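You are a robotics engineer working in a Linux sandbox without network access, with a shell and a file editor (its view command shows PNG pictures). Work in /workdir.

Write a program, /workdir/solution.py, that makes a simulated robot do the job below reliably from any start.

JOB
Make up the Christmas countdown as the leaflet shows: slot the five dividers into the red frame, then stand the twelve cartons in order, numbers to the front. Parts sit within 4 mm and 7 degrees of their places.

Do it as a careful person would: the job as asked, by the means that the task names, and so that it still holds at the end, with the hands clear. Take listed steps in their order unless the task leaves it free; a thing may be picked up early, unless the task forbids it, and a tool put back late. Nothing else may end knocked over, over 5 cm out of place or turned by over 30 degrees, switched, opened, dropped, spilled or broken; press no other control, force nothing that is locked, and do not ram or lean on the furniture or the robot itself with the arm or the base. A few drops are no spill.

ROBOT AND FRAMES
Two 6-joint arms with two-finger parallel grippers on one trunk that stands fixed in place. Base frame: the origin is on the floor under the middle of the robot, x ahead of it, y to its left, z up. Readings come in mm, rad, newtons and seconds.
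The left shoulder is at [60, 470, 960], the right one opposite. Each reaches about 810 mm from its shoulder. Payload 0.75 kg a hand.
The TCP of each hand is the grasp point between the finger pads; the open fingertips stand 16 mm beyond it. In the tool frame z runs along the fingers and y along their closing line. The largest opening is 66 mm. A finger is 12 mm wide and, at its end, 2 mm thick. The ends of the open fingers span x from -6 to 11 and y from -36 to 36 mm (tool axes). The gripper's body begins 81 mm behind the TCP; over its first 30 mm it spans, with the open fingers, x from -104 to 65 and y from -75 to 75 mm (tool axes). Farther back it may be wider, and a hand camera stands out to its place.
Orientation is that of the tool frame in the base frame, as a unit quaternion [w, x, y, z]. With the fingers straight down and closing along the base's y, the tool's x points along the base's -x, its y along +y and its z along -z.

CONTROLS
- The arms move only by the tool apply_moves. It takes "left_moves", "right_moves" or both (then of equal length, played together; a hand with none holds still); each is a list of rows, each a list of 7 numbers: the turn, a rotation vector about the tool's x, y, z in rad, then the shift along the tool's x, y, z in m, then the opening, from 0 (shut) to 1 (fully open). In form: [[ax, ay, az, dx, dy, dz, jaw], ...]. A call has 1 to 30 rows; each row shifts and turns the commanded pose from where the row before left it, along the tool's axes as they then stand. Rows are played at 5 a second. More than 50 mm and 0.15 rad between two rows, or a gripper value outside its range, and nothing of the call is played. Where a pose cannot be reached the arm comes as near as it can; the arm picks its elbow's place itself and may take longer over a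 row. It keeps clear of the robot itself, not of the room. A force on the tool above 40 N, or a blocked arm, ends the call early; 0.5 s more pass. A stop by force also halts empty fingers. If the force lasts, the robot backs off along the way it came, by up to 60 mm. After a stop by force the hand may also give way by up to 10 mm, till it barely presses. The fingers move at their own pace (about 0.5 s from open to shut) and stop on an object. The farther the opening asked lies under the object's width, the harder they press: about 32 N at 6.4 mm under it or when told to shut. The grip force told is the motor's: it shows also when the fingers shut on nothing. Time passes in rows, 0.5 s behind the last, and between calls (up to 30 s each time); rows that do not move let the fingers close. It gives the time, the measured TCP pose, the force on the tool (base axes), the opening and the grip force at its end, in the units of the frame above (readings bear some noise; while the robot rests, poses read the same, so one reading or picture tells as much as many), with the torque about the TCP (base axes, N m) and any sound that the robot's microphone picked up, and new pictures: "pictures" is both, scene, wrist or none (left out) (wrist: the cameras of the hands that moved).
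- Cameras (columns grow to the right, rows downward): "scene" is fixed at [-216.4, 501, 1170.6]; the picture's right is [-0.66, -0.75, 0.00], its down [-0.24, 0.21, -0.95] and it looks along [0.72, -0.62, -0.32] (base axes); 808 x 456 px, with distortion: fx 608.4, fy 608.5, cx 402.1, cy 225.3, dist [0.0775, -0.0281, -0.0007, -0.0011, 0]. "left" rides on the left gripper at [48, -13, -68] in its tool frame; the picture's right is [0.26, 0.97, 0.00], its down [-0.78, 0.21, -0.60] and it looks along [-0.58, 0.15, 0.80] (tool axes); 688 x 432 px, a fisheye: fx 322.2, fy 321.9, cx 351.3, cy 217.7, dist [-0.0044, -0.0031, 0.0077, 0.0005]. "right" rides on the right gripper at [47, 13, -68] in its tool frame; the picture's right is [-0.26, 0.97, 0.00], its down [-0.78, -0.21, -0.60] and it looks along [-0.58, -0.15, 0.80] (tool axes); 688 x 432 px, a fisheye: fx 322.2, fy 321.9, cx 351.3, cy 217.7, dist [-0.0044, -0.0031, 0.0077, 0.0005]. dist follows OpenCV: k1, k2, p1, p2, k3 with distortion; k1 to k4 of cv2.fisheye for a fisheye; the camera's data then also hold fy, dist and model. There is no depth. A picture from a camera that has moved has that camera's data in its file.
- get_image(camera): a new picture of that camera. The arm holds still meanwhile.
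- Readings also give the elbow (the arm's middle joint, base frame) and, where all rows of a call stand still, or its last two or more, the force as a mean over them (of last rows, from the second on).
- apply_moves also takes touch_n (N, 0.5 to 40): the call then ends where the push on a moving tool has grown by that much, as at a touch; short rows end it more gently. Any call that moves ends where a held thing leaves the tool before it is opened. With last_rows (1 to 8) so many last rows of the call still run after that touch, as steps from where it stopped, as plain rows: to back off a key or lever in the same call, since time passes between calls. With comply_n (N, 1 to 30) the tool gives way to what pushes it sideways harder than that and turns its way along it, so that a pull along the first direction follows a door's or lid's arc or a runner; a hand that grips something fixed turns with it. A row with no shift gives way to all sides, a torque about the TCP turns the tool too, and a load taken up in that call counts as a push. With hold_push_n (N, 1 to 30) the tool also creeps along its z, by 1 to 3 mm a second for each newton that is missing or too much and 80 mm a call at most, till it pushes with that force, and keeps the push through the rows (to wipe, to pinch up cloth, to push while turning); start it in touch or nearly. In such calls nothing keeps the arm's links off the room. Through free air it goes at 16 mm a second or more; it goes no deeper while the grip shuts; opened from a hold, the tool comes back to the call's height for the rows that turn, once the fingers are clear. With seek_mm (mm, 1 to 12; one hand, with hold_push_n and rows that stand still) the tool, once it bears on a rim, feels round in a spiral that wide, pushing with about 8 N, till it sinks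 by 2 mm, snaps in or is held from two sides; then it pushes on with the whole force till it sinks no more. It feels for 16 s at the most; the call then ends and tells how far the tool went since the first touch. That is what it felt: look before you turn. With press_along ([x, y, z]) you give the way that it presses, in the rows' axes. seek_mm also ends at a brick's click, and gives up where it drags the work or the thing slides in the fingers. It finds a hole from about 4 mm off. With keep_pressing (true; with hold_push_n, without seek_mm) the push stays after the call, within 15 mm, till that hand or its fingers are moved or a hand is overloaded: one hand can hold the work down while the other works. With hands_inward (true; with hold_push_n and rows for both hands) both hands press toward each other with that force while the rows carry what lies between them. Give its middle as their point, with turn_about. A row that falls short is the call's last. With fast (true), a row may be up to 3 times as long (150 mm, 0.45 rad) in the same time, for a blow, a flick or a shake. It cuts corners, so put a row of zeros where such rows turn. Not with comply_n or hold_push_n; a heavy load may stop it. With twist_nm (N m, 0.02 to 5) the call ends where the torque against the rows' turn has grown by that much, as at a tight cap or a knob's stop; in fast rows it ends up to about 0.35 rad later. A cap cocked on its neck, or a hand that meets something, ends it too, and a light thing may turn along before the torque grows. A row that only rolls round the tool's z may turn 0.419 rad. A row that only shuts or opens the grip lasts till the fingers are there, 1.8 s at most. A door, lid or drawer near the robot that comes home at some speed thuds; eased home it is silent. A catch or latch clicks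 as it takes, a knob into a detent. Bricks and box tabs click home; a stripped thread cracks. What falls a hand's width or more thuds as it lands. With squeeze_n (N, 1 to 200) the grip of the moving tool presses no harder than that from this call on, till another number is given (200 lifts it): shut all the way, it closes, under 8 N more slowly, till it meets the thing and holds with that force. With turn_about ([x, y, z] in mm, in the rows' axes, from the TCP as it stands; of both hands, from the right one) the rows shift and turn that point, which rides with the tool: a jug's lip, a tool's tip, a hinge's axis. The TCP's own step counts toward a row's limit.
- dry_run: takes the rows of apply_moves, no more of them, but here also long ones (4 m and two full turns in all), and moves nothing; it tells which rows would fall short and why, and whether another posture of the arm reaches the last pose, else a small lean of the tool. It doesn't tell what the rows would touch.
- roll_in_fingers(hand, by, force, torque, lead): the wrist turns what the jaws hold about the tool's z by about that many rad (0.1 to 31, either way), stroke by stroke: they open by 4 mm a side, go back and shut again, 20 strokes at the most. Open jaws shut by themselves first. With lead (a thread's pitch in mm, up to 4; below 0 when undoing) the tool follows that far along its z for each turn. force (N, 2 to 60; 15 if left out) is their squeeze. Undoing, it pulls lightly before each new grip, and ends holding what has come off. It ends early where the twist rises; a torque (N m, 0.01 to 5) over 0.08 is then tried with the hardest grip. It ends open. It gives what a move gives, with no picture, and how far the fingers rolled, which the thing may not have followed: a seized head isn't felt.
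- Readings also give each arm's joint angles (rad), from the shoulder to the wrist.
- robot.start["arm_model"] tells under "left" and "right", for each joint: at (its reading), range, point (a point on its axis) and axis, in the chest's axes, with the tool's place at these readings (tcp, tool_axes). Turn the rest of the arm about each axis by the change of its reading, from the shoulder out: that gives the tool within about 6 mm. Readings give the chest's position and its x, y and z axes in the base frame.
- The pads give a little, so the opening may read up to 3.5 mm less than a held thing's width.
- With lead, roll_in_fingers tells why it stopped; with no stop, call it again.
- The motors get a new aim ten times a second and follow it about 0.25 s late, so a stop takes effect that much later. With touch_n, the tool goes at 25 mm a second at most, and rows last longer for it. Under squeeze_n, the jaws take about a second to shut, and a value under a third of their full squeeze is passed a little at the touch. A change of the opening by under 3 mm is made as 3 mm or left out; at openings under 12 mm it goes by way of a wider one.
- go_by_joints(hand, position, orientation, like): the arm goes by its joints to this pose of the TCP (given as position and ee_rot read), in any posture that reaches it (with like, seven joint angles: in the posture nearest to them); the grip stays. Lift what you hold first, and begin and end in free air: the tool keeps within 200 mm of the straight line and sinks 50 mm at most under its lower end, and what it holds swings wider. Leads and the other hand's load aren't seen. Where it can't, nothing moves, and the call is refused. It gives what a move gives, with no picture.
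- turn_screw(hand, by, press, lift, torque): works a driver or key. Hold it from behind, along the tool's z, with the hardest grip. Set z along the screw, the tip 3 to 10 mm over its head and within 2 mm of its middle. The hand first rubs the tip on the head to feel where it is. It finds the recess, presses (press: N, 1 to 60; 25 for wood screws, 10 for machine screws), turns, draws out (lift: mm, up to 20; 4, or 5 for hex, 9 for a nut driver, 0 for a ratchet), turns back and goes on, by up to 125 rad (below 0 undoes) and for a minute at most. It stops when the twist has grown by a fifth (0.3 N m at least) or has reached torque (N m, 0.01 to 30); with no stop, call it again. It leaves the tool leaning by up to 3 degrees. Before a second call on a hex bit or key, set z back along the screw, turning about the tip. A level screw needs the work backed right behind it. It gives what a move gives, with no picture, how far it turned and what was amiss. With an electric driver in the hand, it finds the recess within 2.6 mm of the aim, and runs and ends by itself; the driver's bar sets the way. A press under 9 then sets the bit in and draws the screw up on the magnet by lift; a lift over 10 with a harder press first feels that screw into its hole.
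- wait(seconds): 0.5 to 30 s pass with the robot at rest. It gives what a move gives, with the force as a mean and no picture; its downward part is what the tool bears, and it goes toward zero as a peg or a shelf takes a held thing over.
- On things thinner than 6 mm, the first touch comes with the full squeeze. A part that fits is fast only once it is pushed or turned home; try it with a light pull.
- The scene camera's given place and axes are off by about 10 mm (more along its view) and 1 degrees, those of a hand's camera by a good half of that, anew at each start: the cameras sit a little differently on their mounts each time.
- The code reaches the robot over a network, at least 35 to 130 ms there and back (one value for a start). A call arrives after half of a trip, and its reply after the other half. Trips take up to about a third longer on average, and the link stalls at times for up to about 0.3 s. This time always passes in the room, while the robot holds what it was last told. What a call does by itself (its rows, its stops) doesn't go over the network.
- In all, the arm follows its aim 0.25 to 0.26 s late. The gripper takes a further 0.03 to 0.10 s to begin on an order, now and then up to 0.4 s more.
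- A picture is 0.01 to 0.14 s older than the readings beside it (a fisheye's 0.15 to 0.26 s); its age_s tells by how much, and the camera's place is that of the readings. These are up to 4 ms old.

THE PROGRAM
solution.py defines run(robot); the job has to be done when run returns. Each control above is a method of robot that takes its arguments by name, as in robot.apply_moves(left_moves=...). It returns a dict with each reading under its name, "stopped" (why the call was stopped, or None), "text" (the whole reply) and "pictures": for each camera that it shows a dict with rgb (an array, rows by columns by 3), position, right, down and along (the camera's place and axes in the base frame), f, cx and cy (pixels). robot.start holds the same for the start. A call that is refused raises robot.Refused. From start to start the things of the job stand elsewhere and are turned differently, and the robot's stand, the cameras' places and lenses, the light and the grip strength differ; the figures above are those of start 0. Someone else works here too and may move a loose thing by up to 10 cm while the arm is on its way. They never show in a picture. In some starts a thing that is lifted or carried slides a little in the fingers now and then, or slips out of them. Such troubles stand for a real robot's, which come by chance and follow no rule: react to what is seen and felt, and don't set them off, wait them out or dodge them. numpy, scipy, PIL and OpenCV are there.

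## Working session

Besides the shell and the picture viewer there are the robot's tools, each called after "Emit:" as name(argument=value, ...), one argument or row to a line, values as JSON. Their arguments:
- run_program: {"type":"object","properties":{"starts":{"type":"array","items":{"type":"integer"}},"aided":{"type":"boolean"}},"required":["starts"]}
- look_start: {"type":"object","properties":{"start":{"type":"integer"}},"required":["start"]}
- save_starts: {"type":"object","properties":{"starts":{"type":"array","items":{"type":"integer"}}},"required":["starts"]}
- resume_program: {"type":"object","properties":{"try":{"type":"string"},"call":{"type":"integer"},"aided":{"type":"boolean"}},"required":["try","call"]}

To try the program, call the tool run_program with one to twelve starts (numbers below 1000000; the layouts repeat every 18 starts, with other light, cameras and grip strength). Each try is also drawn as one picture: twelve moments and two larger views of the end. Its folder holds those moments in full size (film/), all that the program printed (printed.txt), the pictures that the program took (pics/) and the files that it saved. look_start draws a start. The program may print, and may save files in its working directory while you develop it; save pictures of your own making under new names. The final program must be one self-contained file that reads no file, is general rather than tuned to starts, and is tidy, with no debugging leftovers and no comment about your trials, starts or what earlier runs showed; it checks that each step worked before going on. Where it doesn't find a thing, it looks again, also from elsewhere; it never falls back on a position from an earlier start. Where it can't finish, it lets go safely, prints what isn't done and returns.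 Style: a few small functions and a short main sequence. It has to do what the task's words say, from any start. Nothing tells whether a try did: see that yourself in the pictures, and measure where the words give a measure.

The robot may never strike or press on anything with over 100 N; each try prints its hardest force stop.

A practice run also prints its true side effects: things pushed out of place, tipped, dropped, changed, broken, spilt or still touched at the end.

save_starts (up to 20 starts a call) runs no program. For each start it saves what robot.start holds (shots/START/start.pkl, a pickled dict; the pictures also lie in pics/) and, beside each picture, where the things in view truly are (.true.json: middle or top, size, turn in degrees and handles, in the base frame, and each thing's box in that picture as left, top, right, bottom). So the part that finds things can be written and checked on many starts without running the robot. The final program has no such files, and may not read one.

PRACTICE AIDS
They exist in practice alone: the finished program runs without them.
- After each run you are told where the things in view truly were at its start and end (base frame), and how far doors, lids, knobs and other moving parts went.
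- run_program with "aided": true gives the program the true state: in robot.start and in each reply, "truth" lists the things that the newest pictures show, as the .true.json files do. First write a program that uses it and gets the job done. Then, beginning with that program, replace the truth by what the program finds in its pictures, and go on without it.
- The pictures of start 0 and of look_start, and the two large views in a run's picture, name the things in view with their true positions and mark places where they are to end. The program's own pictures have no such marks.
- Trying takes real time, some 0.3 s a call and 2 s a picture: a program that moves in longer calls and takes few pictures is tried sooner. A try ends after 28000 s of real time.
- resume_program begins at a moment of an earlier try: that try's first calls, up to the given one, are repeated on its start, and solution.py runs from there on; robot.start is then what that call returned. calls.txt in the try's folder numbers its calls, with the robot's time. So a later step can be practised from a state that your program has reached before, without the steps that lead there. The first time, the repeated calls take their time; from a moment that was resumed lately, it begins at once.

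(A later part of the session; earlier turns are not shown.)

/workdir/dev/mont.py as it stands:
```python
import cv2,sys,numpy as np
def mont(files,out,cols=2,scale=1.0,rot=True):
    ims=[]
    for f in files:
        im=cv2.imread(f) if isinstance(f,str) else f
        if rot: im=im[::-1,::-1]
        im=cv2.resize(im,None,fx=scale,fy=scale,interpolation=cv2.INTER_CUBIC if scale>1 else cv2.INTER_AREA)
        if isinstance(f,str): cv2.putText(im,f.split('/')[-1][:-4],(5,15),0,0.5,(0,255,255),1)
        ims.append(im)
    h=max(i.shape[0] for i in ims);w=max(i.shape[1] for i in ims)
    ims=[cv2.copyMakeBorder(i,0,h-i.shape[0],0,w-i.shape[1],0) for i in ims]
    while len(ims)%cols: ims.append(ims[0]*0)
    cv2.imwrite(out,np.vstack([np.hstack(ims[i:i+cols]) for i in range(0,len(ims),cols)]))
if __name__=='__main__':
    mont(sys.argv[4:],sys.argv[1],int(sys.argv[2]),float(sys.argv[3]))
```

```bash
cd /workdir && sed -n 760,1100p dev/main.py; cat dev/shim.py; cat dev/build.py; cat dev/ed.py
```

```text
        """Fit a thing near its believed pose. Gives the pose found and how well it fits."""
        guess = inv(view.camera) @ (thing.place if guess is None else guess)
        quality, found, _ = fit(view, thing.shape, guess, doubt, self.blocks(view, thing))
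        note("see", thing.name, round(quality, 2), np.degrees(gap(guess, found)[:3]), gap(guess, found)[3:], level=DEV["see"])  #dev
        return view.camera @ found, quality

    def find_frame(self):
        """Look over the table for the frame, and make its rough pose the origin."""
        for y, distance, arm in itertools.product((0, 150, -150), (260, 320), self.arms):
            aim = (480, y, arm.shoulder[2, 3] - 200)
            arm.move([arm.reach(view_pose(aim, distance), np.array(aim))])
            view = arm.picture()
            arm.find_fingers(view)
            keep(view)  #dev
            rays, patch = red_patch(view)
            if patch.sum() > 130:
                away = view.focal[0] * np.sqrt(FRAME_AREA / (48 * patch.sum()))
                arm.base = pose(shift=(0, 0, RIM / 2) - carry(view.camera, away * rays[patch].mean(0))) @ arm.shoulder
                note("frame by colour", (arm.shoulder @ inv(arm.base))[:3, 3])  #dev
                if arm.calibrate(view, self.frame, view.fingers) > .45:
                    self.busy = arm
                    return
                arm.base = arm.shoulder
            arm.move([arm.home])
        raise Interrupted("the red frame was not found")

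    def add_furniture(self):
        """Keep the hands off the leaflet behind the frame and off the robot's own platform."""
        leaflet = Shape([box((150 + k * 20, 330), (-330, 330), (0, 55 * (k + 1))) for k in range(5)], spacing=100)
        platform = Shape([box((-200, 125), (-1200, 300), (-200, -125))], spacing=1000)
        left = self.arms[0]
        self.fixed += [Thing("leaflet", leaflet, np.eye(4)), Thing("platform", platform, step(left.errors[:6]) @ left.base)]

    def tour(self, arm, stops):
        """Views from a list of (aim, distance, yaw, lean), given for the left arm and mirrored for the right."""
        for (x, y), distance, yaw, lean in stops:
            aim = np.array([x, y * arm.sign, 20.])
            joints = arm.reach(view_pose(aim, distance, yaw * arm.sign, lean), aim)
            if (abs(joints - JOINT_RANGE.mean(0)) < np.ptp(JOINT_RANGE, axis=0) / 2).all():
                yield self.look(arm, self.route(arm, joints))
            else: note("skipped", x, y, distance, yaw, lean, joints)  #dev

    def calibrate(self):
        """Learn both arms' errors and the places of their fingers from views of the frame."""
        stops = [((0, 0), 230, 0, 0), ((0, 0), 160, 0, 25), ((0, 0), 170, -90, 35), ((0, 20), 150, -90, 15),
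                 ((0, 0), 170, -45, 25), ((0, 20), 150, 90, -40), ((0, 0), 170, 45, -10)]
        views = []
        first = self.busy
        for arm in sorted(self.arms, key=lambda arm: arm is not first):
            if arm is not first:
                arm.base = step(first.errors[:6]) @ first.base @ inv(first.shoulder) @ arm.shoulder
            for view, opening in zip(self.tour(arm, stops), itertools.cycle((50, 66))):
                arm.find_fingers(view)
                arm.opening = opening
                views.append(view)
            arm.opening = 66
        return views

    def survey(self, views=()):
        """Look over the whole mat and find every part that is not yet in its place."""
        stops = [((-150, 50), 190, 0, 10), ((-150, 220), 190, 0, 0), ((0, 300), 210, 0, 0), ((30, 170), 210, 0, 10),
                 ((10, 170), 200, -80, 15), ((10, 290), 200, -80, 5), ((-130, 160), 200, -80, 5)]
        for arm in self.arms:
            arm.opening = 66
        views = [*views, *(view for arm in sorted(self.arms, key=lambda arm: arm is not self.busy)
                           for view in self.tour(arm, stops))]
        self.take_stock(views)

    def take_stock(self, views):
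        edges_at = functools.cache(functools.partial(level_edges, views))
        loose = [part for part in self.parts if not part.seated]
        for part in loose:
            part.place = None
        for shape in (CARTON, LONG, SHORT):
            wanted = [part for part in loose if part.shape is shape]
            places = likely_places(edges_at, shape, len(wanted) + 5) if wanted else ()
            trials = [self.examine(Thing("trial", shape, place), views) for place in places]
            found = []
            for trial in sorted(trials, key=lambda trial: -trial.quality):
                if trial.quality > .3 and len(found) < len(wanted) and not self.overlaps(trial, found):
                    found.append(trial)
            self.assign(wanted, found)

    def examine(self, trial, views):
        """Fit a supposed thing in the views that show it best, and note how well it fits and its colour."""
        nearest = sorted(views, key=lambda view: -self.sight(view, trial))[:5]
        fits = [self.see(view, trial, spread(.3, 4, 2, .7)) for view in nearest[:3]]
        trial.place = max(fits, key=lambda result: result[1])[0]
        trial.quality = np.mean([quality for _, quality in fits])
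        if trial.shape is CARTON:
            colours = [paint(view, inv(view.camera) @ trial.place, self.blocks(view)) for view in nearest]
            colours = sorted((colour for colour in colours if colour is not None), key=sum)
            trial.colour = np.mean(colours[:2], axis=0) if colours else np.full(3, -.6)
        note("candidate", gap(np.eye(4), trial.place)[3:], round(np.degrees(gap(np.eye(4), trial.place)[2])), np.array([q for _, q in fits]), trial.colour if trial.shape is CARTON else "")  #dev
        return trial

    def sight(self, view, thing):
        """How large the unhidden edges of a thing appear in a view."""
        place = inv(view.camera) @ thing.place
        return len(visible_edges(view, thing.shape, place, view.fingers)[0]) / norm(place[:3, 3])

    def overlaps(self, thing, found):
        relief = Relief([other for other in self.others() + found if other.shape is not STAND])
        return relief.clearance(carry(thing.place, thing.shape.points * (.6, .8, 1))) < -12

    def assign(self, wanted, found):
        """Give each part the found thing that suits it: cartons by colour, dividers by nearness."""
        paints = dict(zip(self.parts[5:], PAINTS.values()))
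        costs = np.array([[norm(thing.colour - paints[part]) if part in paints else
                           norm(thing.place[:3, 3] - part.slot[:3, 3]) ** 2 for thing in found] for part in wanted])
        for row, column in zip(*linear_sum_assignment(costs.reshape(len(wanted), len(found)))):
            wanted[row].place = found[column].place
            note("assigned", wanted[row].name, robot_frame(self, wanted[row].place), round(costs[row, column], 2))  #dev

    def holds(self, thing, place, twists=(0,), drop=0):
        """For each arm and pinch, the best way to hold a thing at a place, turned either way round."""
        relief = Relief(self.others(thing))

        def weigh(arm, grasp, turn):
            tool = raised(place, drop) @ standing(0, 0, 0, turn) @ pinch(thing.shape, *grasp)
            joints = arm.reach(tool, carry(tool, FINGERTIP))
            reached = arm.tool(joints)
            tilt = np.degrees(norm(gap(tool, reached)[:3]))
            room = min(relief.clearance(carry(reached, hand_shape(width).points)) for width in (3, 22))
            spare = min(*(joints - JOINT_RANGE[0]), *(JOINT_RANGE[1] - joints))
            cost = tilt ** 2 + 2 * max(0, 7 - room) ** 2 + 2000 * max(0, .15 - spare) ** 2 + 8 * (grasp[0] - .3) ** 2
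            cost += abs(grasp[1]) / 10 + (((turn + 90) % 180 - 90) / 6) ** 2 + 30 * max(0, 1 - joints[2]) ** 2
            return Hold(cost + 1000 * (room < 0 or spare < 0 or tilt > 16), arm, standing(0, 0, 0, turn), grasp)

        return [min((weigh(arm, grasp, half + twist) for half in (0, 180) for twist in twists), key=lambda hold: hold.cost)
                for arm in self.arms for grasp in PINCHES[thing.shape]]

    def plan(self, thing):
        """How to take a thing, how to set it down, and where: in its slot, or on the way there for a new grip."""
        def transfer(starts, ends):
            return min(((start.cost + end.cost, start, end) for start, end in zip(starts, ends)), key=lambda way: way[0])

        starts = self.holds(thing, thing.place, (0, 25, -25) if thing.shape is CARTON else (0,))
        ends = self.holds(thing, self.frame.place @ thing.slot, drop=8 if thing.shape is CARTON else 0)
        ways, relief = [(*transfer(starts, ends), thing.slot)], Relief(self.others(thing))
        if thing.shape is CARTON and ways[0][0] > min(end.cost for end in ends) + 30:
            for spot in itertools.starmap(standing, itertools.product((-110, -180), (-110, -60, 60, 110))):
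                if relief.clearance(carry(self.frame.place @ spot, CARTON.points * (1.5, 1.5, 0))) >= 0:
                    stops = self.holds(thing, self.frame.place @ spot)
                    cost, start, end = transfer(starts, stops)
                    ways.append((cost + transfer(stops, ends)[0] + 20, start, end, spot))
        cost, start, end, spot = min(ways, key=lambda way: way[0])
        note("plan", thing.name, start.arm.side, "lean %.0f along %d" % (np.degrees(start.pinch[0]), start.pinch[1]), "cost %.0f (%.0f + %.0f) direct %.0f" % (cost, start.cost, end.cost, ways[0][0]), "to", spot[:3, 3], "twist %.0f" % np.degrees(norm(gap(np.eye(4), start.turn)[:3])))  #dev
        if cost > 1000:
            raise Interrupted(f"no way is seen to move {thing.name}")
        return start, end, spot

    def confirm(self, view, thing):
        """Find a thing again near its believed pose."""
        for doubt in (spread(.5, 4, 3, 1), spread(.5, 12, 10, 1)):
            place, quality = self.see(view, thing, doubt)
            if quality > .3:
                thing.place = place
                return
        raise Interrupted(f"{thing.name} is not where it was")

    def pick(self, thing, hold):
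        """Look at a thing from above, pinch it and lift it clear."""
        arm, grasp = hold.arm, hold.turn @ pinch(thing.shape, *hold.pinch)

        def over(height):
            tool = raised(thing.place @ grasp, height)
            return tool, carry(tool, FINGERTIP)

        arm.opening = 66
        self.confirm(self.look(arm, self.route(arm, arm.reach(*over(90 - over(0)[1][2])))), thing)
        arm.opening = 22
        arm.move([arm.reach(*over(18))], pace=25)
        for height in (12, 6, 0, 0, 0):
            miss = arm.ease(*over(height))
            if not height and (abs(miss[:3]) < (1.5, 1.5, 2)).all():
                break
        arm.grip(0)
        if not .8 < arm.width < 4:
            raise Interrupted(f"the fingers missed {thing.name}")
        held = inv(thing.place @ hold.turn) @ arm.tool()
        _, along, height = carry(held, FINGERTIP)
        lean = np.arctan2(-held[1, 2], -held[2, 2])
        self.held = thing
        self.in_hand = arm.fingers @ inv(pinch(thing.shape, lean, along, thing.shape.points[:, 2].max() - height))
        note("pinched", arm.width, "lean %.1f along %.1f height %.1f lateral %.1f" % (np.degrees(lean), along, height, _))  #dev
        arm.move([arm.reach(*over(14 if thing.place[2, 3] < FLOOR - 1 else RIM))], pace=10)

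    def lower(self, arm, spot):
        """Bring the held thing down to a spot in the frame's axes. Gives whether it got there."""
        shape = self.held.shape
        gates = GATES[shape] if spot[2, 3] else ()

        def at(height):
            place = raised(self.frame.place @ spot, height - spot[2, 3])
            pivot = np.r_[place[:2, 3], max(height, (height + RIM) / 2) if gates else height]
            return place @ inv(self.in_hand) @ arm.fingers, pivot

        def lowest(joints):
            return carry(arm.camera(joints) @ self.in_hand, shape.points)[:, 2].min()

        self.look(arm, self.route(arm, arm.reach(*at(75 if shape is CARTON else 65))))
        dip = RIM - lowest(arm.reach(*at(RIM)))
        top = dip + (RIM if gates else 0)
        arm.move([arm.reach(*at(top + 16))], pace=15)
        arm.ease(*at(top + 11))
        if gates:
            self.look(arm)
            arm.ease(*at(top + 7))
        end = spot[2, 3] + dip + 1
        if shape is CARTON and gates:
            end = max(end, RIM + dip - 45 / (dip + .1))
        for gate in gates:
            for height in (4.5, 3.5, 3, 2.5):
                if abs(arm.ease(*at(gate + dip + height))[:2]).max() < .8:
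                    break
            self.frame.doubt = self.frame.doubt + spread(0, .3, .7, 0)
            if not any(arm.ease(*at(max(end, gate - dip - 6)))[2] < 3 for _ in range(2)):
                note("BLOCKED at", gate, "lowest %.1f" % lowest(arm.joints))  #dev
                self.look(arm)  #dev
                return False
        for height in np.linspace(arm.camera()[2] @ self.in_hand[:, 3], end, 3)[1:]:
            arm.ease(*at(height))
        self.look(arm)
        note("down", "dip %.1f end %.1f lowest %.1f" % (dip, end, lowest(arm.joints)), gap(self.frame.place @ spot, self.held.place)[3:], np.degrees(gap(self.frame.place @ spot, self.held.place)[:3]))  #dev
        return lowest(arm.joints) < end - dip + 6

    def put(self, hold, spot):
        """Set the held thing down, feeling round a little where it catches, let go and see how it stands."""
        arm, thing = hold.arm, self.held
        for attempt in range(5):
            if self.lower(arm, standing(*RANDOM.normal(0, .3 * attempt, 2)) @ spot @ hold.turn):
                break
            arm.move([arm.reach(raised(arm.tool(), RIM))], pace=10)
        else:
            raise Interrupted(f"{thing.name} does not go in")
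        arm.grip(16)
        self.held, tool = None, arm.tool()
        arm.move([arm.reach(raised(tool, 14))], pace=10)
        arm.opening, thing.place = 66, self.frame.place @ spot
        view = self.look(arm, [arm.reach(raised(tool, 95 - carry(tool, FINGERTIP)[2]))])
        place = self.frame.place @ spot
        for doubt in (spread(2, 2, 1, 2), spread(8, 5, 4, 10)):
            thing.place, quality = self.see(view, thing, doubt, place)
            if quality > .25:
                break
        else:
            raise Interrupted(f"{thing.name} is not seen where it was put")
        off = gap(place, thing.place)
        thing.seated = spot is thing.slot and norm(off[3:]) < 3.5 and norm(off[:3]) < np.radians(5)
        note("RESULT", thing.name, thing.seated, round(quality, 2), off[3:], np.degrees(off[:3]))  #dev

    def recover(self):
        """After trouble: lift the hand away, letting go if it holds nothing."""
        arm = self.busy
        if not (self.held and .8 < arm.width < 4):
            self.held = None
            arm.grip(max(arm.opening, 16))
        arm.move([arm.reach(raised(arm.tool(), max(5, 130 - arm.tool()[2, 3])))], pace=15)
        arm.restart(arm.joints, arm.reply)

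    def install(self, part):
        """Bring a part into its slot, looking everything over again after any trouble."""
        for _ in range(6):
            try:
                if not self.held:
                    if part.place is None:
                        self.survey()
                    if part.place is None:
                        continue
                    start, end, spot = self.plan(part)
                    self.pick(part, start)
                self.put(end, spot)
            except Interrupted as trouble:
                print(trouble)
                note("TROUBLE", trouble)  #dev
                self.recover()
                part.place = part.place if self.held else None
            if part.seated:
                return
        raise Interrupted(f"{part.name} could not be put in its place")


def run(robot):
    bench = Bench(robot)
    try:
        bench.find_frame()
        views = bench.calibrate()
        bench.add_furniture()
        bench.survey(views)
        bench.fixed += [Thing("stand", STAND, part.place) for part in bench.parts[:5] if part.place is not None]
        DEV["see"] = 1  #dev
        for part in bench.parts:
            bench.install(part)
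    except Interrupted as trouble:
        print("Not done:", trouble)
    bench.busy.move(bench.route(bench.busy, bench.busy.home))


# ---- development shim
import pickle, time, traceback, sys
np.set_printoptions(precision=2, suppress=True, linewidth=200)
DEV = dict(level=2, see=3, calls=0, views=[], log=[], t=0)
def note(*a, level=1):
    if level <= DEV["level"]:
        if DEV.get("replay"): print("[%d %.0f]" % (DEV["calls"], DEV["t"]), *a)
        else:
            with open("notes.txt", "a") as f: print("[%d %.0f]" % (DEV["calls"], DEV["t"]), *a, file=f)
def record(view, fits):
    best = max(fits, key=lambda f: f.quality); d = DEV.pop("drawn", {}).get(best.quality)
    DEV["old"] = np.array([f.quality for f in fits] + [d[1] if d else 0])
    if d: view.__dict__.setdefault("drawn", []).append(d[0])
def keep(view):
    view.call = DEV["calls"]; view.__dict__.setdefault("drawn", []); DEV["views"].append(dict(call=view.call, drawn=view.drawn, camera=view.camera))
def robot_frame(bench, place):
    arm = bench.arms[0]; T = arm.shoulder @ inv(step(arm.errors[:6]) @ arm.base) @ place
    return T[:3, 3].round(1), round(float(np.degrees(np.arctan2(T[1, 0], T[0, 0]))), 1)
class Recorder:
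    def __init__(s, robot): s.robot = robot; s.start = robot.start; s.Refused = robot.Refused; s.save("start", {}, robot.start)
    def save(s, name, kw, r):
        d = dict(r); DEV["t"] = r.get("time", DEV["t"])
        if d.get("pictures"): d["pictures"] = {k: {a: b for a, b in p.items() if a != "rgb"} for k, p in d["pictures"].items()}
        if r.get("truth"): DEV["truth"] = r["truth"]
        DEV["log"].append((name, kw, d))
    def __getattr__(s, name):
        def call(**kw):
            r = getattr(s.robot, name)(**kw); DEV["calls"] += 1; s.save(name, kw, r); return r
        return call
_run = run
def run(robot):
    t0 = time.time(); c0 = time.process_time()
    try: _run(Recorder(robot))
    except Exception: traceback.print_exc(file=sys.stdout)
    print("real", round(time.time() - t0), "cpu", round(time.process_time() - c0), "calls", DEV["calls"], "sim", DEV["t"])
    if not DEV.get("replay"):
        pickle.dump(dict(log=DEV["log"], fits=DEV.get("fits"), views=[{k: v for k, v in d.items() if k not in ("image", "clear")} for d in DEV["views"]]), open("log.pkl", "wb"))
import sys,re
src=open('/workdir/dev/main.py').read()
if len(sys.argv)>1 and sys.argv[1]=='final':
    out=''.join(l for l in src.splitlines(True) if not l.rstrip().endswith('#dev'))
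else:
    out=src+open('/workdir/dev/shim.py').read()
    if len(sys.argv)>1: out=out.replace('\n_run = run\n','\n'+open(sys.argv[1]).read()+'\n_run = run\n')
open('/workdir/solution.py','w').write(out)
compile(out,'solution.py','exec')
P='/workdir/dev/main.py'
s=open(P).read()
def rep(a,b):
    global s
    assert s.count(a)==1,(s.count(a),a)
    s=s.replace(a,b); open(P,'w').write(s)
def between(a,b,new):
    global s
    assert s.count(a)==1,(s.count(a),a)
    i=s.index(a); j=s.index(b,i) if b else len(s); s=s[:i]+new+s[j:]; open(P,'w').write(s)
```

```bash
cd /workdir && cat dev/sim.py; cat dev/show.py; cat dev/t27.py; ls dev runs
```

```text
import replay,numpy as np,sys
from numpy.linalg import inv,norm,solve
from scipy.spatial.transform import Rotation as Ro
m=replay.module(); m.DEV['level']=0; np.set_printoptions(precision=2,suppress=True,linewidth=200)
rng=np.random.default_rng(1)
class Fake:
    def __init__(s):
        s.start={'chest position':[0,0,960],'left_joint angles':[0]*7}; s.sh=m.pose(shift=(60,470,960))
        s.H=m.FRICTION*rng.uniform(.8,1.3)*rng.uniform(.8,1.2,6); s.g=rng.normal(size=6)*[1,3,3,2,2,1]/1000
    def jit(s): return m.step(rng.normal(size=6)*[.002,.002,.002,.25,.25,.25])
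    def settle(s):
        d=m.gap(s.solved,s.cmd)
        if norm(d[:3])>.01 or norm(d[3:])>.5:
            s.solved=s.cmd@s.jit(); s.aim=m.backward(s.solved)
        a=s.aim+s.g+np.array([0,.019+.026*(norm(s.cmd[:2,3])/500-1),.003,0,.005,0])
        q=np.clip(s.q,a-s.H,a+s.H); s.q=q+(q!=s.q)*rng.normal(size=6)*[.4,.7,.7,.7,.7,.7]/1000
    def reply(s):
        T=s.sh@m.forward(s.q)
        return {'left_ee_rot':np.roll(Ro.from_matrix(T[:3,:3]).as_quat(),1).round(3),'left_position':T[:3,3].round(1),'left_width':2,'stopped':None,'text':'','left_wrist_force':[0,0,0],'left_joint angles':0}
    def go_by_joints(s,position,orientation,**k):
        s.cmd=s.solved=inv(s.sh)@m.pose(Ro.from_quat(np.roll(orientation,-1)).as_rotvec(),position)@s.jit(); s.q=s.aim=m.backward(s.cmd); return s.reply()
    def apply_moves(s,left_moves,**k):
        for r in left_moves: s.cmd=s.cmd@m.step(np.array(r[:6])*(1,1,1,1000,1000,1000)); s.settle()
        return s.reply()
def cases(n):
    r=np.random.default_rng(5); arm=m.Arm(Fake(),'left'); out=[]
    while len(out)<n:
        x,y,lean=r.uniform(421,605),r.uniform(-60,140),r.choice([15,25,35,42,48])
        g=m.pinch(m.CARTON,np.radians(lean),0)
        p=min((m.standing(x,y,775,yaw) for yaw in (0,180)),key=lambda p:norm(m.carry(inv(arm.shoulder)@p@g,(0,0,-200))))
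        if norm(m.gap(p@g,arm.tool(arm.reach(p@g,p[:3,3])))[:3])<(.2 if lean==48 else .001): out.append((p,g))
    return out
def trial(ctrl,p,g,heights=(11,7,4.5)):
    arm=m.Arm(Fake(),'left'); at=lambda h:(m.raised(p,h)@g,p[:3,3]+(0,0,h))
    arm.restart(arm.reach(*at(110)),arm.reply); arm.move([arm.reach(*at(46))]); arm.move([arm.reach(*at(16))],pace=15); arm.state={}
    n=0
    for h in heights: miss=ctrl(arm,*at(h)); n+=1
    for h in (3.5,3,2.5):
        if abs(miss[:2]).max()<.8: break
        miss=ctrl(arm,*at(h)); n+=1
    a=miss; b=ctrl(arm,*at(-5)); c=ctrl(arm,*at(-14)); d=ctrl(arm,*at(-24))
    return np.r_[a[:3],b[:3],c[:3],d[:3],n,arm.joints[2]]
def report(name,ctrl,C,**k):
    R=np.array([trial(ctrl,p,g,**k) for p,g in C]); cross=abs((R[:,:2]+R[:,3:5])/2).max(1)
    for sel,tag in((R[:,-1]<.7,'far '),(R[:,-1]>=.7,'near')):
        r=R[sel]; print(name.ljust(16),tag,'rms',np.sqrt((r[:,:12]**2).mean(0)).round(1),'n %.1f'%r[:,12].mean(),'P(>1.1) %.2f'%(cross[sel]>1.1).mean(),'P(after>1.5) %.2f'%(abs(r[:,[3,4,6,7,9,10]]).max(1)>1.5).mean())
def finish(arm,end,tool,pivot):
    c=m.stretch(arm.command,end,4); arm.play(c[1:]+c[-1:]); arm.aim=arm.reach(tool,pivot); return arm.miss(pivot)
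def jac(arm,pivot):
    T=inv(arm.tool())
    def f(q): e=arm.tool(q)@T; return np.r_[m.carry(e,pivot),np.degrees(e[1,0])]
    return m.slopes(f,arm.joints)
def subset(used,gain,flip,dead=(.4,.4,1.2,.4)):
    used=np.array(used,float)
    def ctrl(arm,tool,pivot):
        miss=arm.miss(pivot); miss=miss*(abs(miss)>dead); J=jac(arm,pivot)*used
        dq=-gain*used*(J.T@solve(J@J.T+np.diag([1e3,1e3,1e3,100]),miss)); st=arm.state; st['b']=st.get('b',0)+dq
        q=arm.reach(tool,pivot); want=q-arm.aim+dq
        arm.ways=np.where((np.array(flip)>0)&(abs(want)>1e-3),np.sign(want),arm.ways)
        return finish(arm,arm.led(q)+st['b'],tool,pivot)
    return ctrl
if __name__=='__main__':
    C=cases(120)
    report('shift',m.Arm.ease,C)
    report('wrist',subset([0,1,0,1,1,1],.7,[0]*6),C)
    report('waist+p',subset([1,1,0,0,1,1],.7,[0]*6),C)
    report('all5',subset([1,1,0,1,1,1],.7,[0]*6),C)
    report('all6',subset([1,1,1,1,1,1],.7,[0]*6),C)
    report('wrist flip',subset([0,1,0,1,1,1],.7,[0,0,0,1,1,0]),C)
    report('waist+p flip',subset([1,1,0,0,1,1],.7,[1,0,0,0,1,0]),C)
import sys,pickle,glob,cv2,numpy as np
from mont import mont
import functools
@functools.cache
def load(rundir): return pickle.load(open(rundir+'/log.pkl','rb'))
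@functools.cache
def files(rundir):
    fs=sorted(glob.glob(f'{rundir}/pics/*.png'),key=lambda f:int(f.split('/')[-1].split('_')[0])); fs=[f for f in fs if not f.split('/')[-1].startswith('000_')]
    return dict(zip([i for i,(n,k,r) in enumerate(load(rundir)['log']) if i and r.get('pictures')],fs))
def folder(n):
    a=str(n).split('_'); return glob.glob(f'/workdir/runs/{int(a[0]):03d}_*'+('start'+a[1] if len(a)>1 else ''))[0]
def overlay(rundir,v,s=1.0,draw=True):
    f=files(rundir)[v['call']]
    im=cv2.resize(cv2.imread(f),None,fx=s,fy=s,interpolation=cv2.INTER_CUBIC)
    for px,met in (v.get('drawn',[]) if draw else []):
        for u,m in zip(px,met): cv2.circle(im,(int(round(((u[0]+.5)*s-.5)*8)),int(round(((u[1]+.5)*s-.5)*8))),5,(0,255,0) if m>.5 else (255,0,255),-1,cv2.LINE_AA,3)
    im=im[::-1,::-1].copy(); cv2.putText(im,str(v['call'])+' '+f.split('/')[-1][:-4],(5,15),0,.5,(0,255,255)); return im
if __name__=='__main__':
    run=folder(sys.argv[1])
    L=pickle.load(open(run+'/log.pkl','rb')); V={v['call']:v for v in L['views']}
    cols,s=int(sys.argv[2]),float(sys.argv[3]); raw='raw' in sys.argv
    calls=[int(a) for a in sys.argv[4:] if a!='raw']
    mont([overlay(run,V.get(c,dict(call=c)),s,not raw) for c in calls],'/workdir/dev/a.png',cols,1,False)
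import replay,show,numpy as np,sys
from scipy.spatial.transform import Rotation
from numpy.linalg import inv
m=replay.module(); np.set_printoptions(precision=3,suppress=True,linewidth=220)
L=show.load(show.folder(sys.argv[1]))['log']; side=sys.argv[2]; a,b=int(sys.argv[3]),int(sys.argv[4])
sh=m.pose(shift=np.add(L[0][2]['chest position'],(60,470*(1 if side=='left' else -1),0)))
sg=np.array([-1,1,1,-1,1,-1]) if side=='left' else np.ones(6)
for i,(n,k,r) in enumerate(L):
    if n=='go_by_joints' and k['hand']==side: cmd=inv(sh)@m.pose(Rotation.from_quat(np.roll(k['orientation'],-1)).as_rotvec(),k['position'])
    for row in k.get(side+'_moves',[]): cmd=cmd@m.step(np.array(row[:6])*(1,1,1,1000,1000,1000))
    if a<=i<=b:
        q=np.array(r[side+'_joint angles'])[[0,1,3,4,5,6]]*sg
        print(i,'cmd',m.backward(cmd),'r %.1f'%np.linalg.norm(m.carry(cmd,(0,0,-200))),'lag',(1000*(q-m.backward(cmd))).round(),r[side+'_wrist_force'],r[side+'_width'],r['stopped'])
dev:
a.png
b.png
ba.py
ba2.py
ba3.py
ba_T.pkl
bafit.py
build.py
cam.py
crop.py
e1.py
ed.py
err9.pkl
fing.pkl
fing.py
fits.pkl
left.png
m0.png
m1.png
m2.png
main.py
main_v1.py
mont.py
replay.py
right.png
shape.pkl
shim.py
show.py
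sim.py
t1.py
t10.py
t11.py
t12.py
t13.py
t14.py
t15.py
t16.py
t17.py
t18.py
t19.py
t2.py
t20.py
t21.py
t22.py
t23.py
t24.py
t25.py
t26.py
t27.py
t3.py
t4.py
t5.py
t6.py
t7.py
t8.py
t9.py
x1.py
x2.py
x3.py
x4.py
x5.py
xlib.py

runs:
002_start2
003_start9
004_start9
005_start9
006_start9
007_start0
008_start13
008_start2
008_start3
008_start6
009_start0
009_start2
009_start9
010_start9
011_start9
012_start9
013_start9
014_start9
015_start9
016_start9
017_start0
017_start2
017_start9
```

```bash
cd /workdir && ls runs/017_start0 runs/017_start0/film; grep -v "^\[[0-9 ]*\] frame\|fingers\|candidate" runs/017_start9/notes.txt | sed -n 1,140p | cut -c1-190; cat dev/replay.py
```

```text
runs/017_start0:
calls.txt
film
film.png
log.pkl
notes.txt
pics
printed.txt
solution.py

runs/017_start0/film:
00_0s.png
01_39s.png
02_77s.png
03_144s.png
04_200s.png
05_276s.png
06_382s.png
07_525s.png
08_694s.png
09_863s.png
10_1009s.png
11_1121s.png
[63 129] assigned carton 1 (red) (array([ 568.7, -222.2,  745.9]), 4.9) 0.04
[63 129] assigned carton 2 (cream) (array([483.5, 228.2, 745.3]), -8.1) 0.02
[63 129] assigned carton 3 (green) (array([ 502.6, -134.9,  745.9]), 46.7) 0.14
[63 129] assigned carton 4 (pink) (array([568.9, 303.6, 744.6]), -4.4) 0.01
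[63 129] assigned carton 5 (teal) (array([579. , -82.2, 745.3]), 26.5) 0.05
[63 129] assigned carton 6 (gold) (array([503.9, 388. , 744.2]), -42.6) 0.06
[63 129] assigned carton 7 (white) (array([569. , 228.6, 744.8]), 4.2) 0.02
[63 129] assigned carton 8 (blue) (array([ 483.5, -222. ,  746.1]), -7.7) 0.04
[63 129] assigned carton 9 (orange) (array([484.4, 303.4, 745. ]), 11.9) 0.18
[63 129] assigned carton 10 (purple) (array([483.9, -72.2, 745.4]), -4.3) 0.15
[63 129] assigned carton 11 (brown) (array([586.9, 370. , 744.1]), -31.0) 0.06
[63 129] assigned carton 12 (grey) (array([ 568.5, -146.8,  746. ]), -14.3) 0.02
[63 129] assigned long divider (array([378.6,  78.7, 745.6]), -0.0) 22855.65
[63 129] assigned long divider (array([323.5,  78.8, 745.6]), -0.0) 26978.64
[63 129] assigned short divider (array([327.9, 306.1, 744.5]), -0.1) 67271.24
[63 129] assigned short divider (array([388.4, 305.6, 744.3]), -0.2) 66168.7
[63 129] assigned short divider (array([ 366.7, -147.3,  746.1]), -0.3) 53901.02
[63 129] plan long divider left lean 15 along 21 cost 4 (2 + 2) direct 4 to [21.  0.  3.] twist 0
[65 143] see long divider 0.57 [0.01 0.17 0.03] [-0.1  -0.15  0.4 ]
[67 146]    ease 31.0 [ 0.6  0.4 -0.4  0.2] bias [-0.3 -0.6  0.9  0. ] fz 4.3 elbow 1.67
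[68 147]    ease 25.0 [ 0.8  0.3 -0.   0.3] bias [-0.7 -0.6  0.9  0. ] fz 4.1 elbow 1.67
[69 148]    ease 19.0 [-0.1  1.2 -0.7  0.3] bias [-1.3 -0.6  0.9  0. ] fz 4.2 elbow 1.68
[70 150] pinched 1.8 lean 15.3 along 21.9 height 17.5 lateral -0.1
[73 155] in hand 1 0.46 [ 0.08 -0.17  0.1 ] [-0.04  0.81 -0.1 ] sd [1.67 0.32 0.41] [0.34 1.05 1.58]
[75 158]    ease 40.0 [-0.6 -0.6  0.2 -0.2] bias [-1.2  0.3  0.  -0.3] fz 4.5 elbow 0.91
[76 159] in hand 1 0.47 [ 0.99 -0.06  0.21] [ 0.11  0.36 -0.53] sd [1.71 0.32 0.42] [0.34 1.1  1.58]
[77 160]    ease 36.0 [ 0.3 -0.1  0.2 -0.1] bias [-0.7  0.7  0.  -0.3] fz 3.6 elbow 0.92
[78 161]    ease 33.5 [ 0.   0.2  0.9 -0.1] bias [-0.7  0.7  0.  -0.3] fz 4.4 elbow 0.93
[79 163]    ease 26.0 [0.6 0.  1.  0. ] bias [-0.7  0.7  0.  -0.3] fz 4.7 elbow 0.93
[80 164]    ease 24.6 [-0.6  0.5  0.1 -0.1] bias [-1.2  0.7  0.  -0.3] fz 3.3 elbow 0.94
[81 165]    ease 19.4 [-1.5  1.9 -1.8 -0. ] bias [-0.7  0.4  0.  -0.3] fz 2.5 elbow 0.94
[82 166]    ease 17.5 [-1.3  1.8 -1.3  0. ] bias [ 0.3 -1.   1.3 -0.3] fz 4.8 elbow 0.94
[83 167]    ease 16.5 [0.2 0.6 0.8 0.1] bias [ 1.2 -2.2  2.2 -0.3] fz 4.5 elbow 0.93
[84 168] in hand 1 0.47 [0.26 0.06 0.16] [-0.04  0.4   0.05] sd [1.74 0.31 0.44] [0.35 1.12 1.56]
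[84 168] down dip -0.0 end 4.0 lowest 4.5 [-0.04  1.07  1.96] [0.33 0.47 0.25]
[88 173] see long divider 0.45 [ 0.29  0.52 -0.01] [-0.04  0.04  1.01]
[88 173] RESULT long divider True 0.45 [-0.04  0.04  1.01] [ 0.29  0.52 -0.01]
[88 173] plan long divider left lean 15 along 21 cost 4 (2 + 2) direct 4 to [-21.   0.   3.] twist 0
[90 178] see long divider 0.56 [-0.09  0.15  0.08] [-0.64 -0.55  0.6 ]
[92 181]    ease 31.2 [-0.7 -0.1 -0.9  0. ] bias [-0.4  0.   1.2  0. ] fz 5.2 elbow 1.84
[93 182]    ease 25.2 [-1.  -0.1 -0.2 -0.2] bias [0.1 0.  1.2 0. ] fz 3.7 elbow 1.84
[94 183]    ease 19.2 [-1.1 -0.2 -0.4 -0.2] bias [0.7 0.  1.2 0. ] fz 3.9 elbow 1.85
[95 185] pinched 1.8 lean 15.1 along 20.4 height 17.8 lateral -0.4
[98 190] in hand 1 0.44 [ 0.48 -0.22  0.18] [0.03 0.88 0.81] sd [1.7  0.32 0.42] [0.34 1.06 1.57]
[100 193]    ease 40.0 [-0.4 -0.4 -0.7 -0.1] bias [0.  0.5 0.  0. ] fz 3.3 elbow 1.18
[101 194] in hand 1 0.43 [ 0.94 -0.1   0.22] [ 0.05  0.48 -0.11] sd [1.65 0.32 0.41] [0.33 1.08 1.5 ]
[102 195]    ease 36.0 [ 0.3 -0.  -0.3  0. ] bias [0.3 0.8 0.  0. ] fz 4.4 elbow 1.20
[103 196]    ease 33.5 [ 0.2 -0.1 -0.3  0. ] bias [0.3 0.8 0.  0. ] fz 3.7 elbow 1.20
[104 198]    ease 26.0 [0.6 0.4 0.4 0. ] bias [0.3 0.8 0.  0. ] fz 4.5 elbow 1.20
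[105 198]    ease 24.6 [ 0.3  0.8 -0.3  0.2] bias [-0.1  0.8  0.   0. ] fz 3.5 elbow 1.21
[106 200]    ease 19.4 [ 0.2  0.9 -0.4  0.2] bias [-0.1  0.2  0.   0. ] fz 4.2 elbow 1.21
[107 201]    ease 17.9 [-0.6  1.5 -1.3  0.2] bias [-0.1 -0.4  0.   0. ] fz 4.8 elbow 1.21
[108 202]    ease 16.5 [-0.4  1.3  0.9  0.2] bias [ 0.3 -1.4  0.9  0. ] fz 7.5 elbow 1.21
[109 203] in hand 1 0.46 [0.16 0.05 0.14] [-0.12  0.6   0.51] sd [1.74 0.32 0.43] [0.33 1.14 1.5 ]
[109 203] down dip -0.0 end 4.0 lowest 5.1 [-0.43  1.92  2.37] [ 0.21 -0.04  0.45]
[113 208] see long divider 0.47 [-0.17 -1.18  0.35] [0.57 0.11 0.56]
[113 208] RESULT long divider True 0.47 [0.57 0.11 0.56] [-0.17 -1.18  0.35]
[113 208] plan short divider left lean 15 along 0 cost 0 (0 + 0) direct 0 to [ 0. 42.  3.] twist 0
[115 213] see short divider 0.46 [-0.07  0.34  0.03] [ 0.08 -1.59  0.66]
[117 216]    ease 31.0 [-1.8 -0.1 -1.6 -0. ] bias [0.8 0.  2.3 0. ] fz 4.1 elbow 2.34
[118 217]    ease 25.0 [-1.7 -0.2 -0.1 -0.2] bias [2.1 0.  3.4 0. ] fz 4.5 elbow 2.34
[119 218]    ease 19.0 [-1.7  0.9 -1.1 -0.2] bias [3.3 0.  3.4 0. ] fz 4.2 elbow 2.33
[120 219]    ease 19.0 [-2.3  1.2 -2.3 -0.1] bias [ 4.5 -0.6  3.4  0. ] fz 4.5 elbow 2.34
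[121 220]    ease 19.0 [-0.3  0.6 -1.5  0.2] bias [ 6.1 -1.5  5.   0. ] fz 0.6 elbow 2.33
[122 222] pinched 1.8 lean 14.6 along 0.5 height 17.6 lateral -0.0
[125 229] in hand 1 0.45 [1.51 0.29 0.32] [-0.17  0.65  0.8 ] sd [1.96 0.32 0.52] [0.28 0.77 1.26]
[127 232]    ease 40.0 [ 0.1 -0.8 -0.4 -0. ] bias [0.  0.7 0.  0. ] fz 4.1 elbow 1.23
[128 233] in hand 1 0.46 [ 0.47 -0.11  0.12] [-0.07  0.4   0.42] sd [1.94 0.32 0.53] [0.27 0.78 1.21]
[129 234]    ease 36.0 [-0.6 -0.5 -0.4  0. ] bias [0.  1.3 0.  0. ] fz 3.4 elbow 1.24
[130 235]    ease 33.5 [-0.9 -0.2 -2.3 -0.1] bias [0.4 1.6 0.  0. ] fz 1.9 elbow 1.25
[131 236]    ease 32.5 [-1.   0.1 -1.6 -0.1] bias [1.  1.6 1.6 0. ] fz 2.5 elbow 1.25
[132 237]    ease 32.0 [-1.   0.1 -1.2 -0.1] bias [1.7 1.6 2.7 0. ] fz 1.4 elbow 1.25
[133 238]    ease 31.5 [-1.1  0.9 -1.1 -0.1] bias [2.5 1.6 2.7 0. ] fz 2.1 elbow 1.25
[134 240]    ease 26.0 [-0.4  0.6  0.6 -0.2] bias [3.3 1.  2.7 0. ] fz 3.7 elbow 1.25
[135 241]    ease 24.6 [-1.1  1.4 -1.7 -0.1] bias [3.6 0.6 2.7 0. ] fz 2.6 elbow 1.25
[136 242]    ease 24.1 [-0.3  0.7 -0.4 -0.1] bias [ 4.4 -0.4  3.9  0. ] fz 2.2 elbow 1.25
[137 243]    ease 19.4 [-0.3  0.3  0.1 -0. ] bias [ 4.4 -0.9  3.9  0. ] fz 4.4 elbow 1.24
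[138 244]    ease 18.0 [0.1 0.5 1.2 0. ] bias [ 4.4 -0.9  3.9  0. ] fz 3.7 elbow 1.24
[139 245]    ease 16.5 [0.4 0.2 1.  0.1] bias [ 4.4 -1.2  3.   0. ] fz 6.1 elbow 1.24
[140 246] in hand 1 0.39 [ 0.35 -0.28 -0.15] [-0.03  0.22  0.49] sd [2.17 0.4  0.61] [0.29 0.88 1.28]
[140 246] down dip -0.0 end 4.0 lowest 4.8 [-0.42  0.59  2.65] [ 0.88 -0.35  0.08]
[144 251] see short divider 0.44 [-0.03  0.65 -0.43] [-0.38 -0.04  1.26]
[144 251] RESULT short divider True 0.44 [-0.38 -0.04  1.26] [-0.03  0.65 -0.43]
[144 251] plan short divider left lean 15 along 0 cost 0 (0 + 0) direct 0 to [0. 0. 3.] twist 0
[146 258] see short divider 0.47 [-0.05  0.34  0.17] [-0.21 -1.52  0.57]
[148 260]    ease 30.8 [-2.4  0.1 -2.  -0.1] bias [1.1 0.  2.2 0. ] fz 3.9 elbow 2.12
[149 262]    ease 24.8 [-3.2  0.5 -1.7 -0. ] bias [2.8 0.  3.6 0. ] fz 4.5 elbow 2.12
[150 263]    ease 18.8 [-1.7 -0.2 -0.8 -0.2] bias [ 5.1 -0.3  4.8  0. ] fz 4.2 elbow 2.11
[151 264]    ease 18.8 [-0.4 -0.6 -1.3 -0.2] bias [ 6.2 -0.3  4.8  0. ] fz 3.1 elbow 2.11
[152 265] pinched 1.8 lean 14.8 along -0.9 height 17.4 lateral 0.3
[155 273] in hand 1 0.49 [0.85 0.33 0.13] [-0.22  0.81  0.63] sd [1.96 0.31 0.52] [0.26 0.77 1.23]
[157 275]    ease 40.0 [-1.2 -0.6 -0.7 -0.1] bias [0.  0.9 1.9 0. ] fz 3.6 elbow 1.00
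[158 276] in hand 1 0.52 [ 0.01 -0.06  0.01] [-0.09  0.21  0.47] sd [1.94 0.32 0.52] [0.26 0.77 1.21]
[159 278]    ease 36.0 [-1.  -1.4  1.5 -0.1] bias [0.8 1.3 1.9 0. ] fz 3.5 elbow 1.00
[160 278]    ease 33.5 [ 0.  -1.2  0.9 -0.1] bias [1.6 2.3 0.8 0. ] fz 4.1 elbow 1.00
[161 280]    ease 32.5 [-0.1 -0.3 -0.  -0.1] bias [1.6 3.1 0.8 0. ] fz 3.2 elbow 1.01
[162 281]    ease 26.0 [ 0.9  0.3  0.8 -0.2] bias [1.6 3.1 0.8 0. ] fz 4.2 elbow 1.02
[163 282]    ease 24.6 [-0.6  1.7 -0.4 -0.2] bias [0.9 3.1 0.8 0. ] fz 3.1 elbow 1.03
[164 283]    ease 24.1 [-1.2  2.2 -1.8 -0.1] bias [1.4 1.9 0.8 0. ] fz 2.4 elbow 1.03
[165 284]    ease 23.9 [-0.5  1.5 -2.2 -0. ] bias [2.2 0.4 2.1 0. ] fz 2.0 elbow 1.02
[166 285]    ease 23.6 [-0.1  1.7 -0.5 -0. ] bias [ 2.6 -0.7  3.7  0. ] fz 1.5 elbow 1.01
[167 287]    ease 19.4 [-0.5  0.3 -0.5  0.1] bias [ 2.6 -1.9  3.7  0. ] fz 3.3 elbow 1.00
[168 288]    ease 17.8 [-0.3  0.2 -1.   0.1] bias [ 2.9 -1.9  3.7  0. ] fz 3.2 elbow 0.99
[169 289]    ease 16.5 [ 0.9 -0.9  0.3  0.1] bias [ 2.9 -1.9  3.7  0. ] fz 3.1 elbow 0.99
[170 290] in hand 1 0.32 [ 1.17 -0.44  0.33] [-0.02  0.8   0.81] sd [2.13 0.39 0.57] [0.27 1.15 1.28]
[170 290] down dip -0.0 end 4.0 lowest 3.8 [-0.85  0.85  2.31] [ 1.47 -0.44  0.43]
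[174 295] see short divider 0.45 [-0.11  0.69 -0.1 ] [-0.69 -0.06  1.05]
[174 295] RESULT short divider True 0.45 [-0.69 -0.06  1.05] [-0.11  0.69 -0.1 ]
[174 295] plan short divider left lean 42 along -8 cost 5 (3 + 2) direct 5 to [  0. -42.   3.] twist 0
[176 301] see short divider 0.45 [-0.05  0.2   0.42] [1.59 0.21 0.36]
[178 305]    ease 32.7 [ 2.4 -3.   4.7 -0.3] bias [ 0.   1.7 -4.   0. ] fz 4.1 elbow 0.86
[179 307]    ease 26.7 [ 1.4 -1.2  2.4 -0.2] bias [-1.7  3.9 -7.2  0. ] fz 3.7 elbow 0.88
[180 308]    ease 20.7 [ 0.6 -0.3  1.2 -0.1] bias [-2.8  4.8 -8.9  0. ] fz 2.8 elbow 0.89
[181 309] pinched 1.8 lean 43.3 along -8.7 height 21.2 lateral 0.2
[184 318] in hand 1 0.5 [-0.12  0.56 -0.02] [-0.1  -0.09 -0.62] sd [0.58 0.34 0.28] [0.17 0.76 0.52]
[186 321]    ease 40.0 [ 1.5 -3.   4.5 -0.3] bias [-0.6  1.7 -1.2  0. ] fz 4.2 elbow 1.18
[187 322] in hand 1 0.53 [ 0.38 -0.22  0.16] [-0.06  0.36  0.29] sd [0.52 0.33 0.26] [0.17 0.72 0.52]
[188 323]    ease 36.0 [ 0.5 -1.4  0.4  0. ] bias [-1.7  3.7 -4.2  0. ] fz 3.6 elbow 1.20
[189 324]    ease 33.5 [-1.  -1.6 -1.5 -0.4] bias [-2.1  4.8 -4.2  0. ] fz 3.0 elbow 1.22
[190 325]    ease 32.5 [-1.9  1.6 -2.1  0.2] bias [-1.4  5.9 -3.2  0.3] fz 1.7 elbow 1.22
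[191 326]    ease 32.0 [-1.3  0.9 -0.8  0.1] bias [-0.   4.8 -1.7  0.3] fz 3.0 elbow 1.21
[192 327]    ease 31.5 [-0.9  0.8 -0.5  0.1] bias [ 0.9  4.1 -1.7  0.3] fz 3.8 elbow 1.21
[193 329]    ease 26.0 [-0.1  1.1 -1.4  0. ] bias [ 1.5  3.6 -1.7  0.3] fz 4.4 elbow 1.20
[194 330]    ease 24.7 [ 0.2  0.3 -0.8  0.1] bias [ 1.5  2.9 -0.8  0.3] fz 4.5 elbow 1.20
[195 331]    ease 19.4 [ 0.7  0.1 -0.   0.2] bias [ 1.5  2.9 -0.8  0.3] fz 4.3 elbow 1.19
[196 332]    ease 17.9 [ 1.  -0.6  1.5  0.3] bias [ 1.1  2.9 -0.8  0.3] fz 4.6 elbow 1.19
[197 334]    ease 16.5 [ 0.8 -0.1 -0.4  0.2] bias [ 0.4  3.3 -1.8  0.3] fz 4.8 elbow 1.19
[198 334] in hand 1 0.3 [ 0.66 -0.59  0.41] [0.16 0.25 0.24] sd [1.   0.42 0.58] [0.32 2.53 0.65]
[198 334] down dip 0.0 end 4.0 lowest 3.1 [-0.24 -0.61  0.69] [0.56 0.05 0.61]
[202 341] see short divider 0.42 [-0.6   0.62 -0.22] [-0.33 -0.06  1.32]
[202 341] RESULT short divider True 0.42 [-0.33 -0.06  1.32] [-0.6   0.62 -0.22]
[202 341] plan carton 1 (red) right lean 15 along 0 cost 20 (0 + 0) direct 3847 to [-180. -110.    0.] twist 180
[205 354] see carton 1 (red) 0.64 [ 0.41  0.24 -0.13] [ 0.11 -0.05  0.37]
[207 356]    ease 62.3 [-0.8 -0.3  0.3 -0. ] bias [0. 0. 0. 0.] fz 3.7 elbow 1.01
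[208 358]    ease 56.3 [-0.4 -0.3 -0.3 -0. ] bias [0.5 0.  0.  0. ] fz 3.2 elbow 1.01
[209 359]    ease 50.3 [ 0.  -0.2 -0.1  0.1] bias [0.5 0.  0.  0. ] fz 4.1 elbow 1.01
[210 360] pinched 1.8 lean 15.1 along 0.3 height 49.9 lateral 0.0
[213 366] in hand 1 0.68 [-0.07  0.05 -0.29] [-0.18  0.11 -0.17] sd [0.21 0.18 0.23] [0.12 0.14 0.29]
[215 370]    ease 11.0 [-0.8 -0.3 -0.4  0.1] bias [0.6 0.5 0.  0. ] fz 4.6 elbow 1.50
[216 371]    ease 5.8 [-0.4 -0.9 -2.1  0.1] bias [1.2 0.5 0.  0. ] fz 3.6 elbow 1.50
import sys,glob,cv2,numpy as np,pickle,importlib.util
import show
class Replay:
    Refused=Exception
    def __init__(s,n,exact=False):
        s.dir=show.folder(n); s.log=show.load(s.dir)['log']; s.i=0; s.start=s.log[0][2]; s.exact=exact
    def get(s):
        r=dict(s.log[s.i][2])
        if r.get('pictures'): r['pictures']={k:dict(p,rgb=cv2.imread(show.files(s.dir)[s.i])[:,:,::-1]) for k,p in r['pictures'].items()}
        return r
    def go_by_joints(s,**k): s.i+=1; return s.get()
    def apply_moves(s,**k):
        if s.exact: s.i+=1; return s.get()
        if k.get('pictures'):
            s.i+=1
            while not s.log[s.i][2].get('pictures'): s.i+=1
            s.mod.DEV['calls']=s.i-1
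            return s.get()
        return s.log[max(s.i,2)][2]
def module():
    spec=importlib.util.spec_from_file_location('sol','/workdir/solution.py');m=importlib.util.module_from_spec(spec);spec.loader.exec_module(m);m.DEV['replay']=True;return m
if __name__=='__main__':
    m=module();m.DEV['level']=1;r=Replay(sys.argv[1],'exact' in sys.argv);r.mod=m;m.run(r)
    calls=[int(a) for a in sys.argv[2:] if a.isdigit()]
    if calls:
        V={v['call']:v for v in m.DEV['views']}
        show.mont([show.overlay(r.dir,V[c],1.35) for c in calls],'/workdir/dev/a.png',2,1,False)
```

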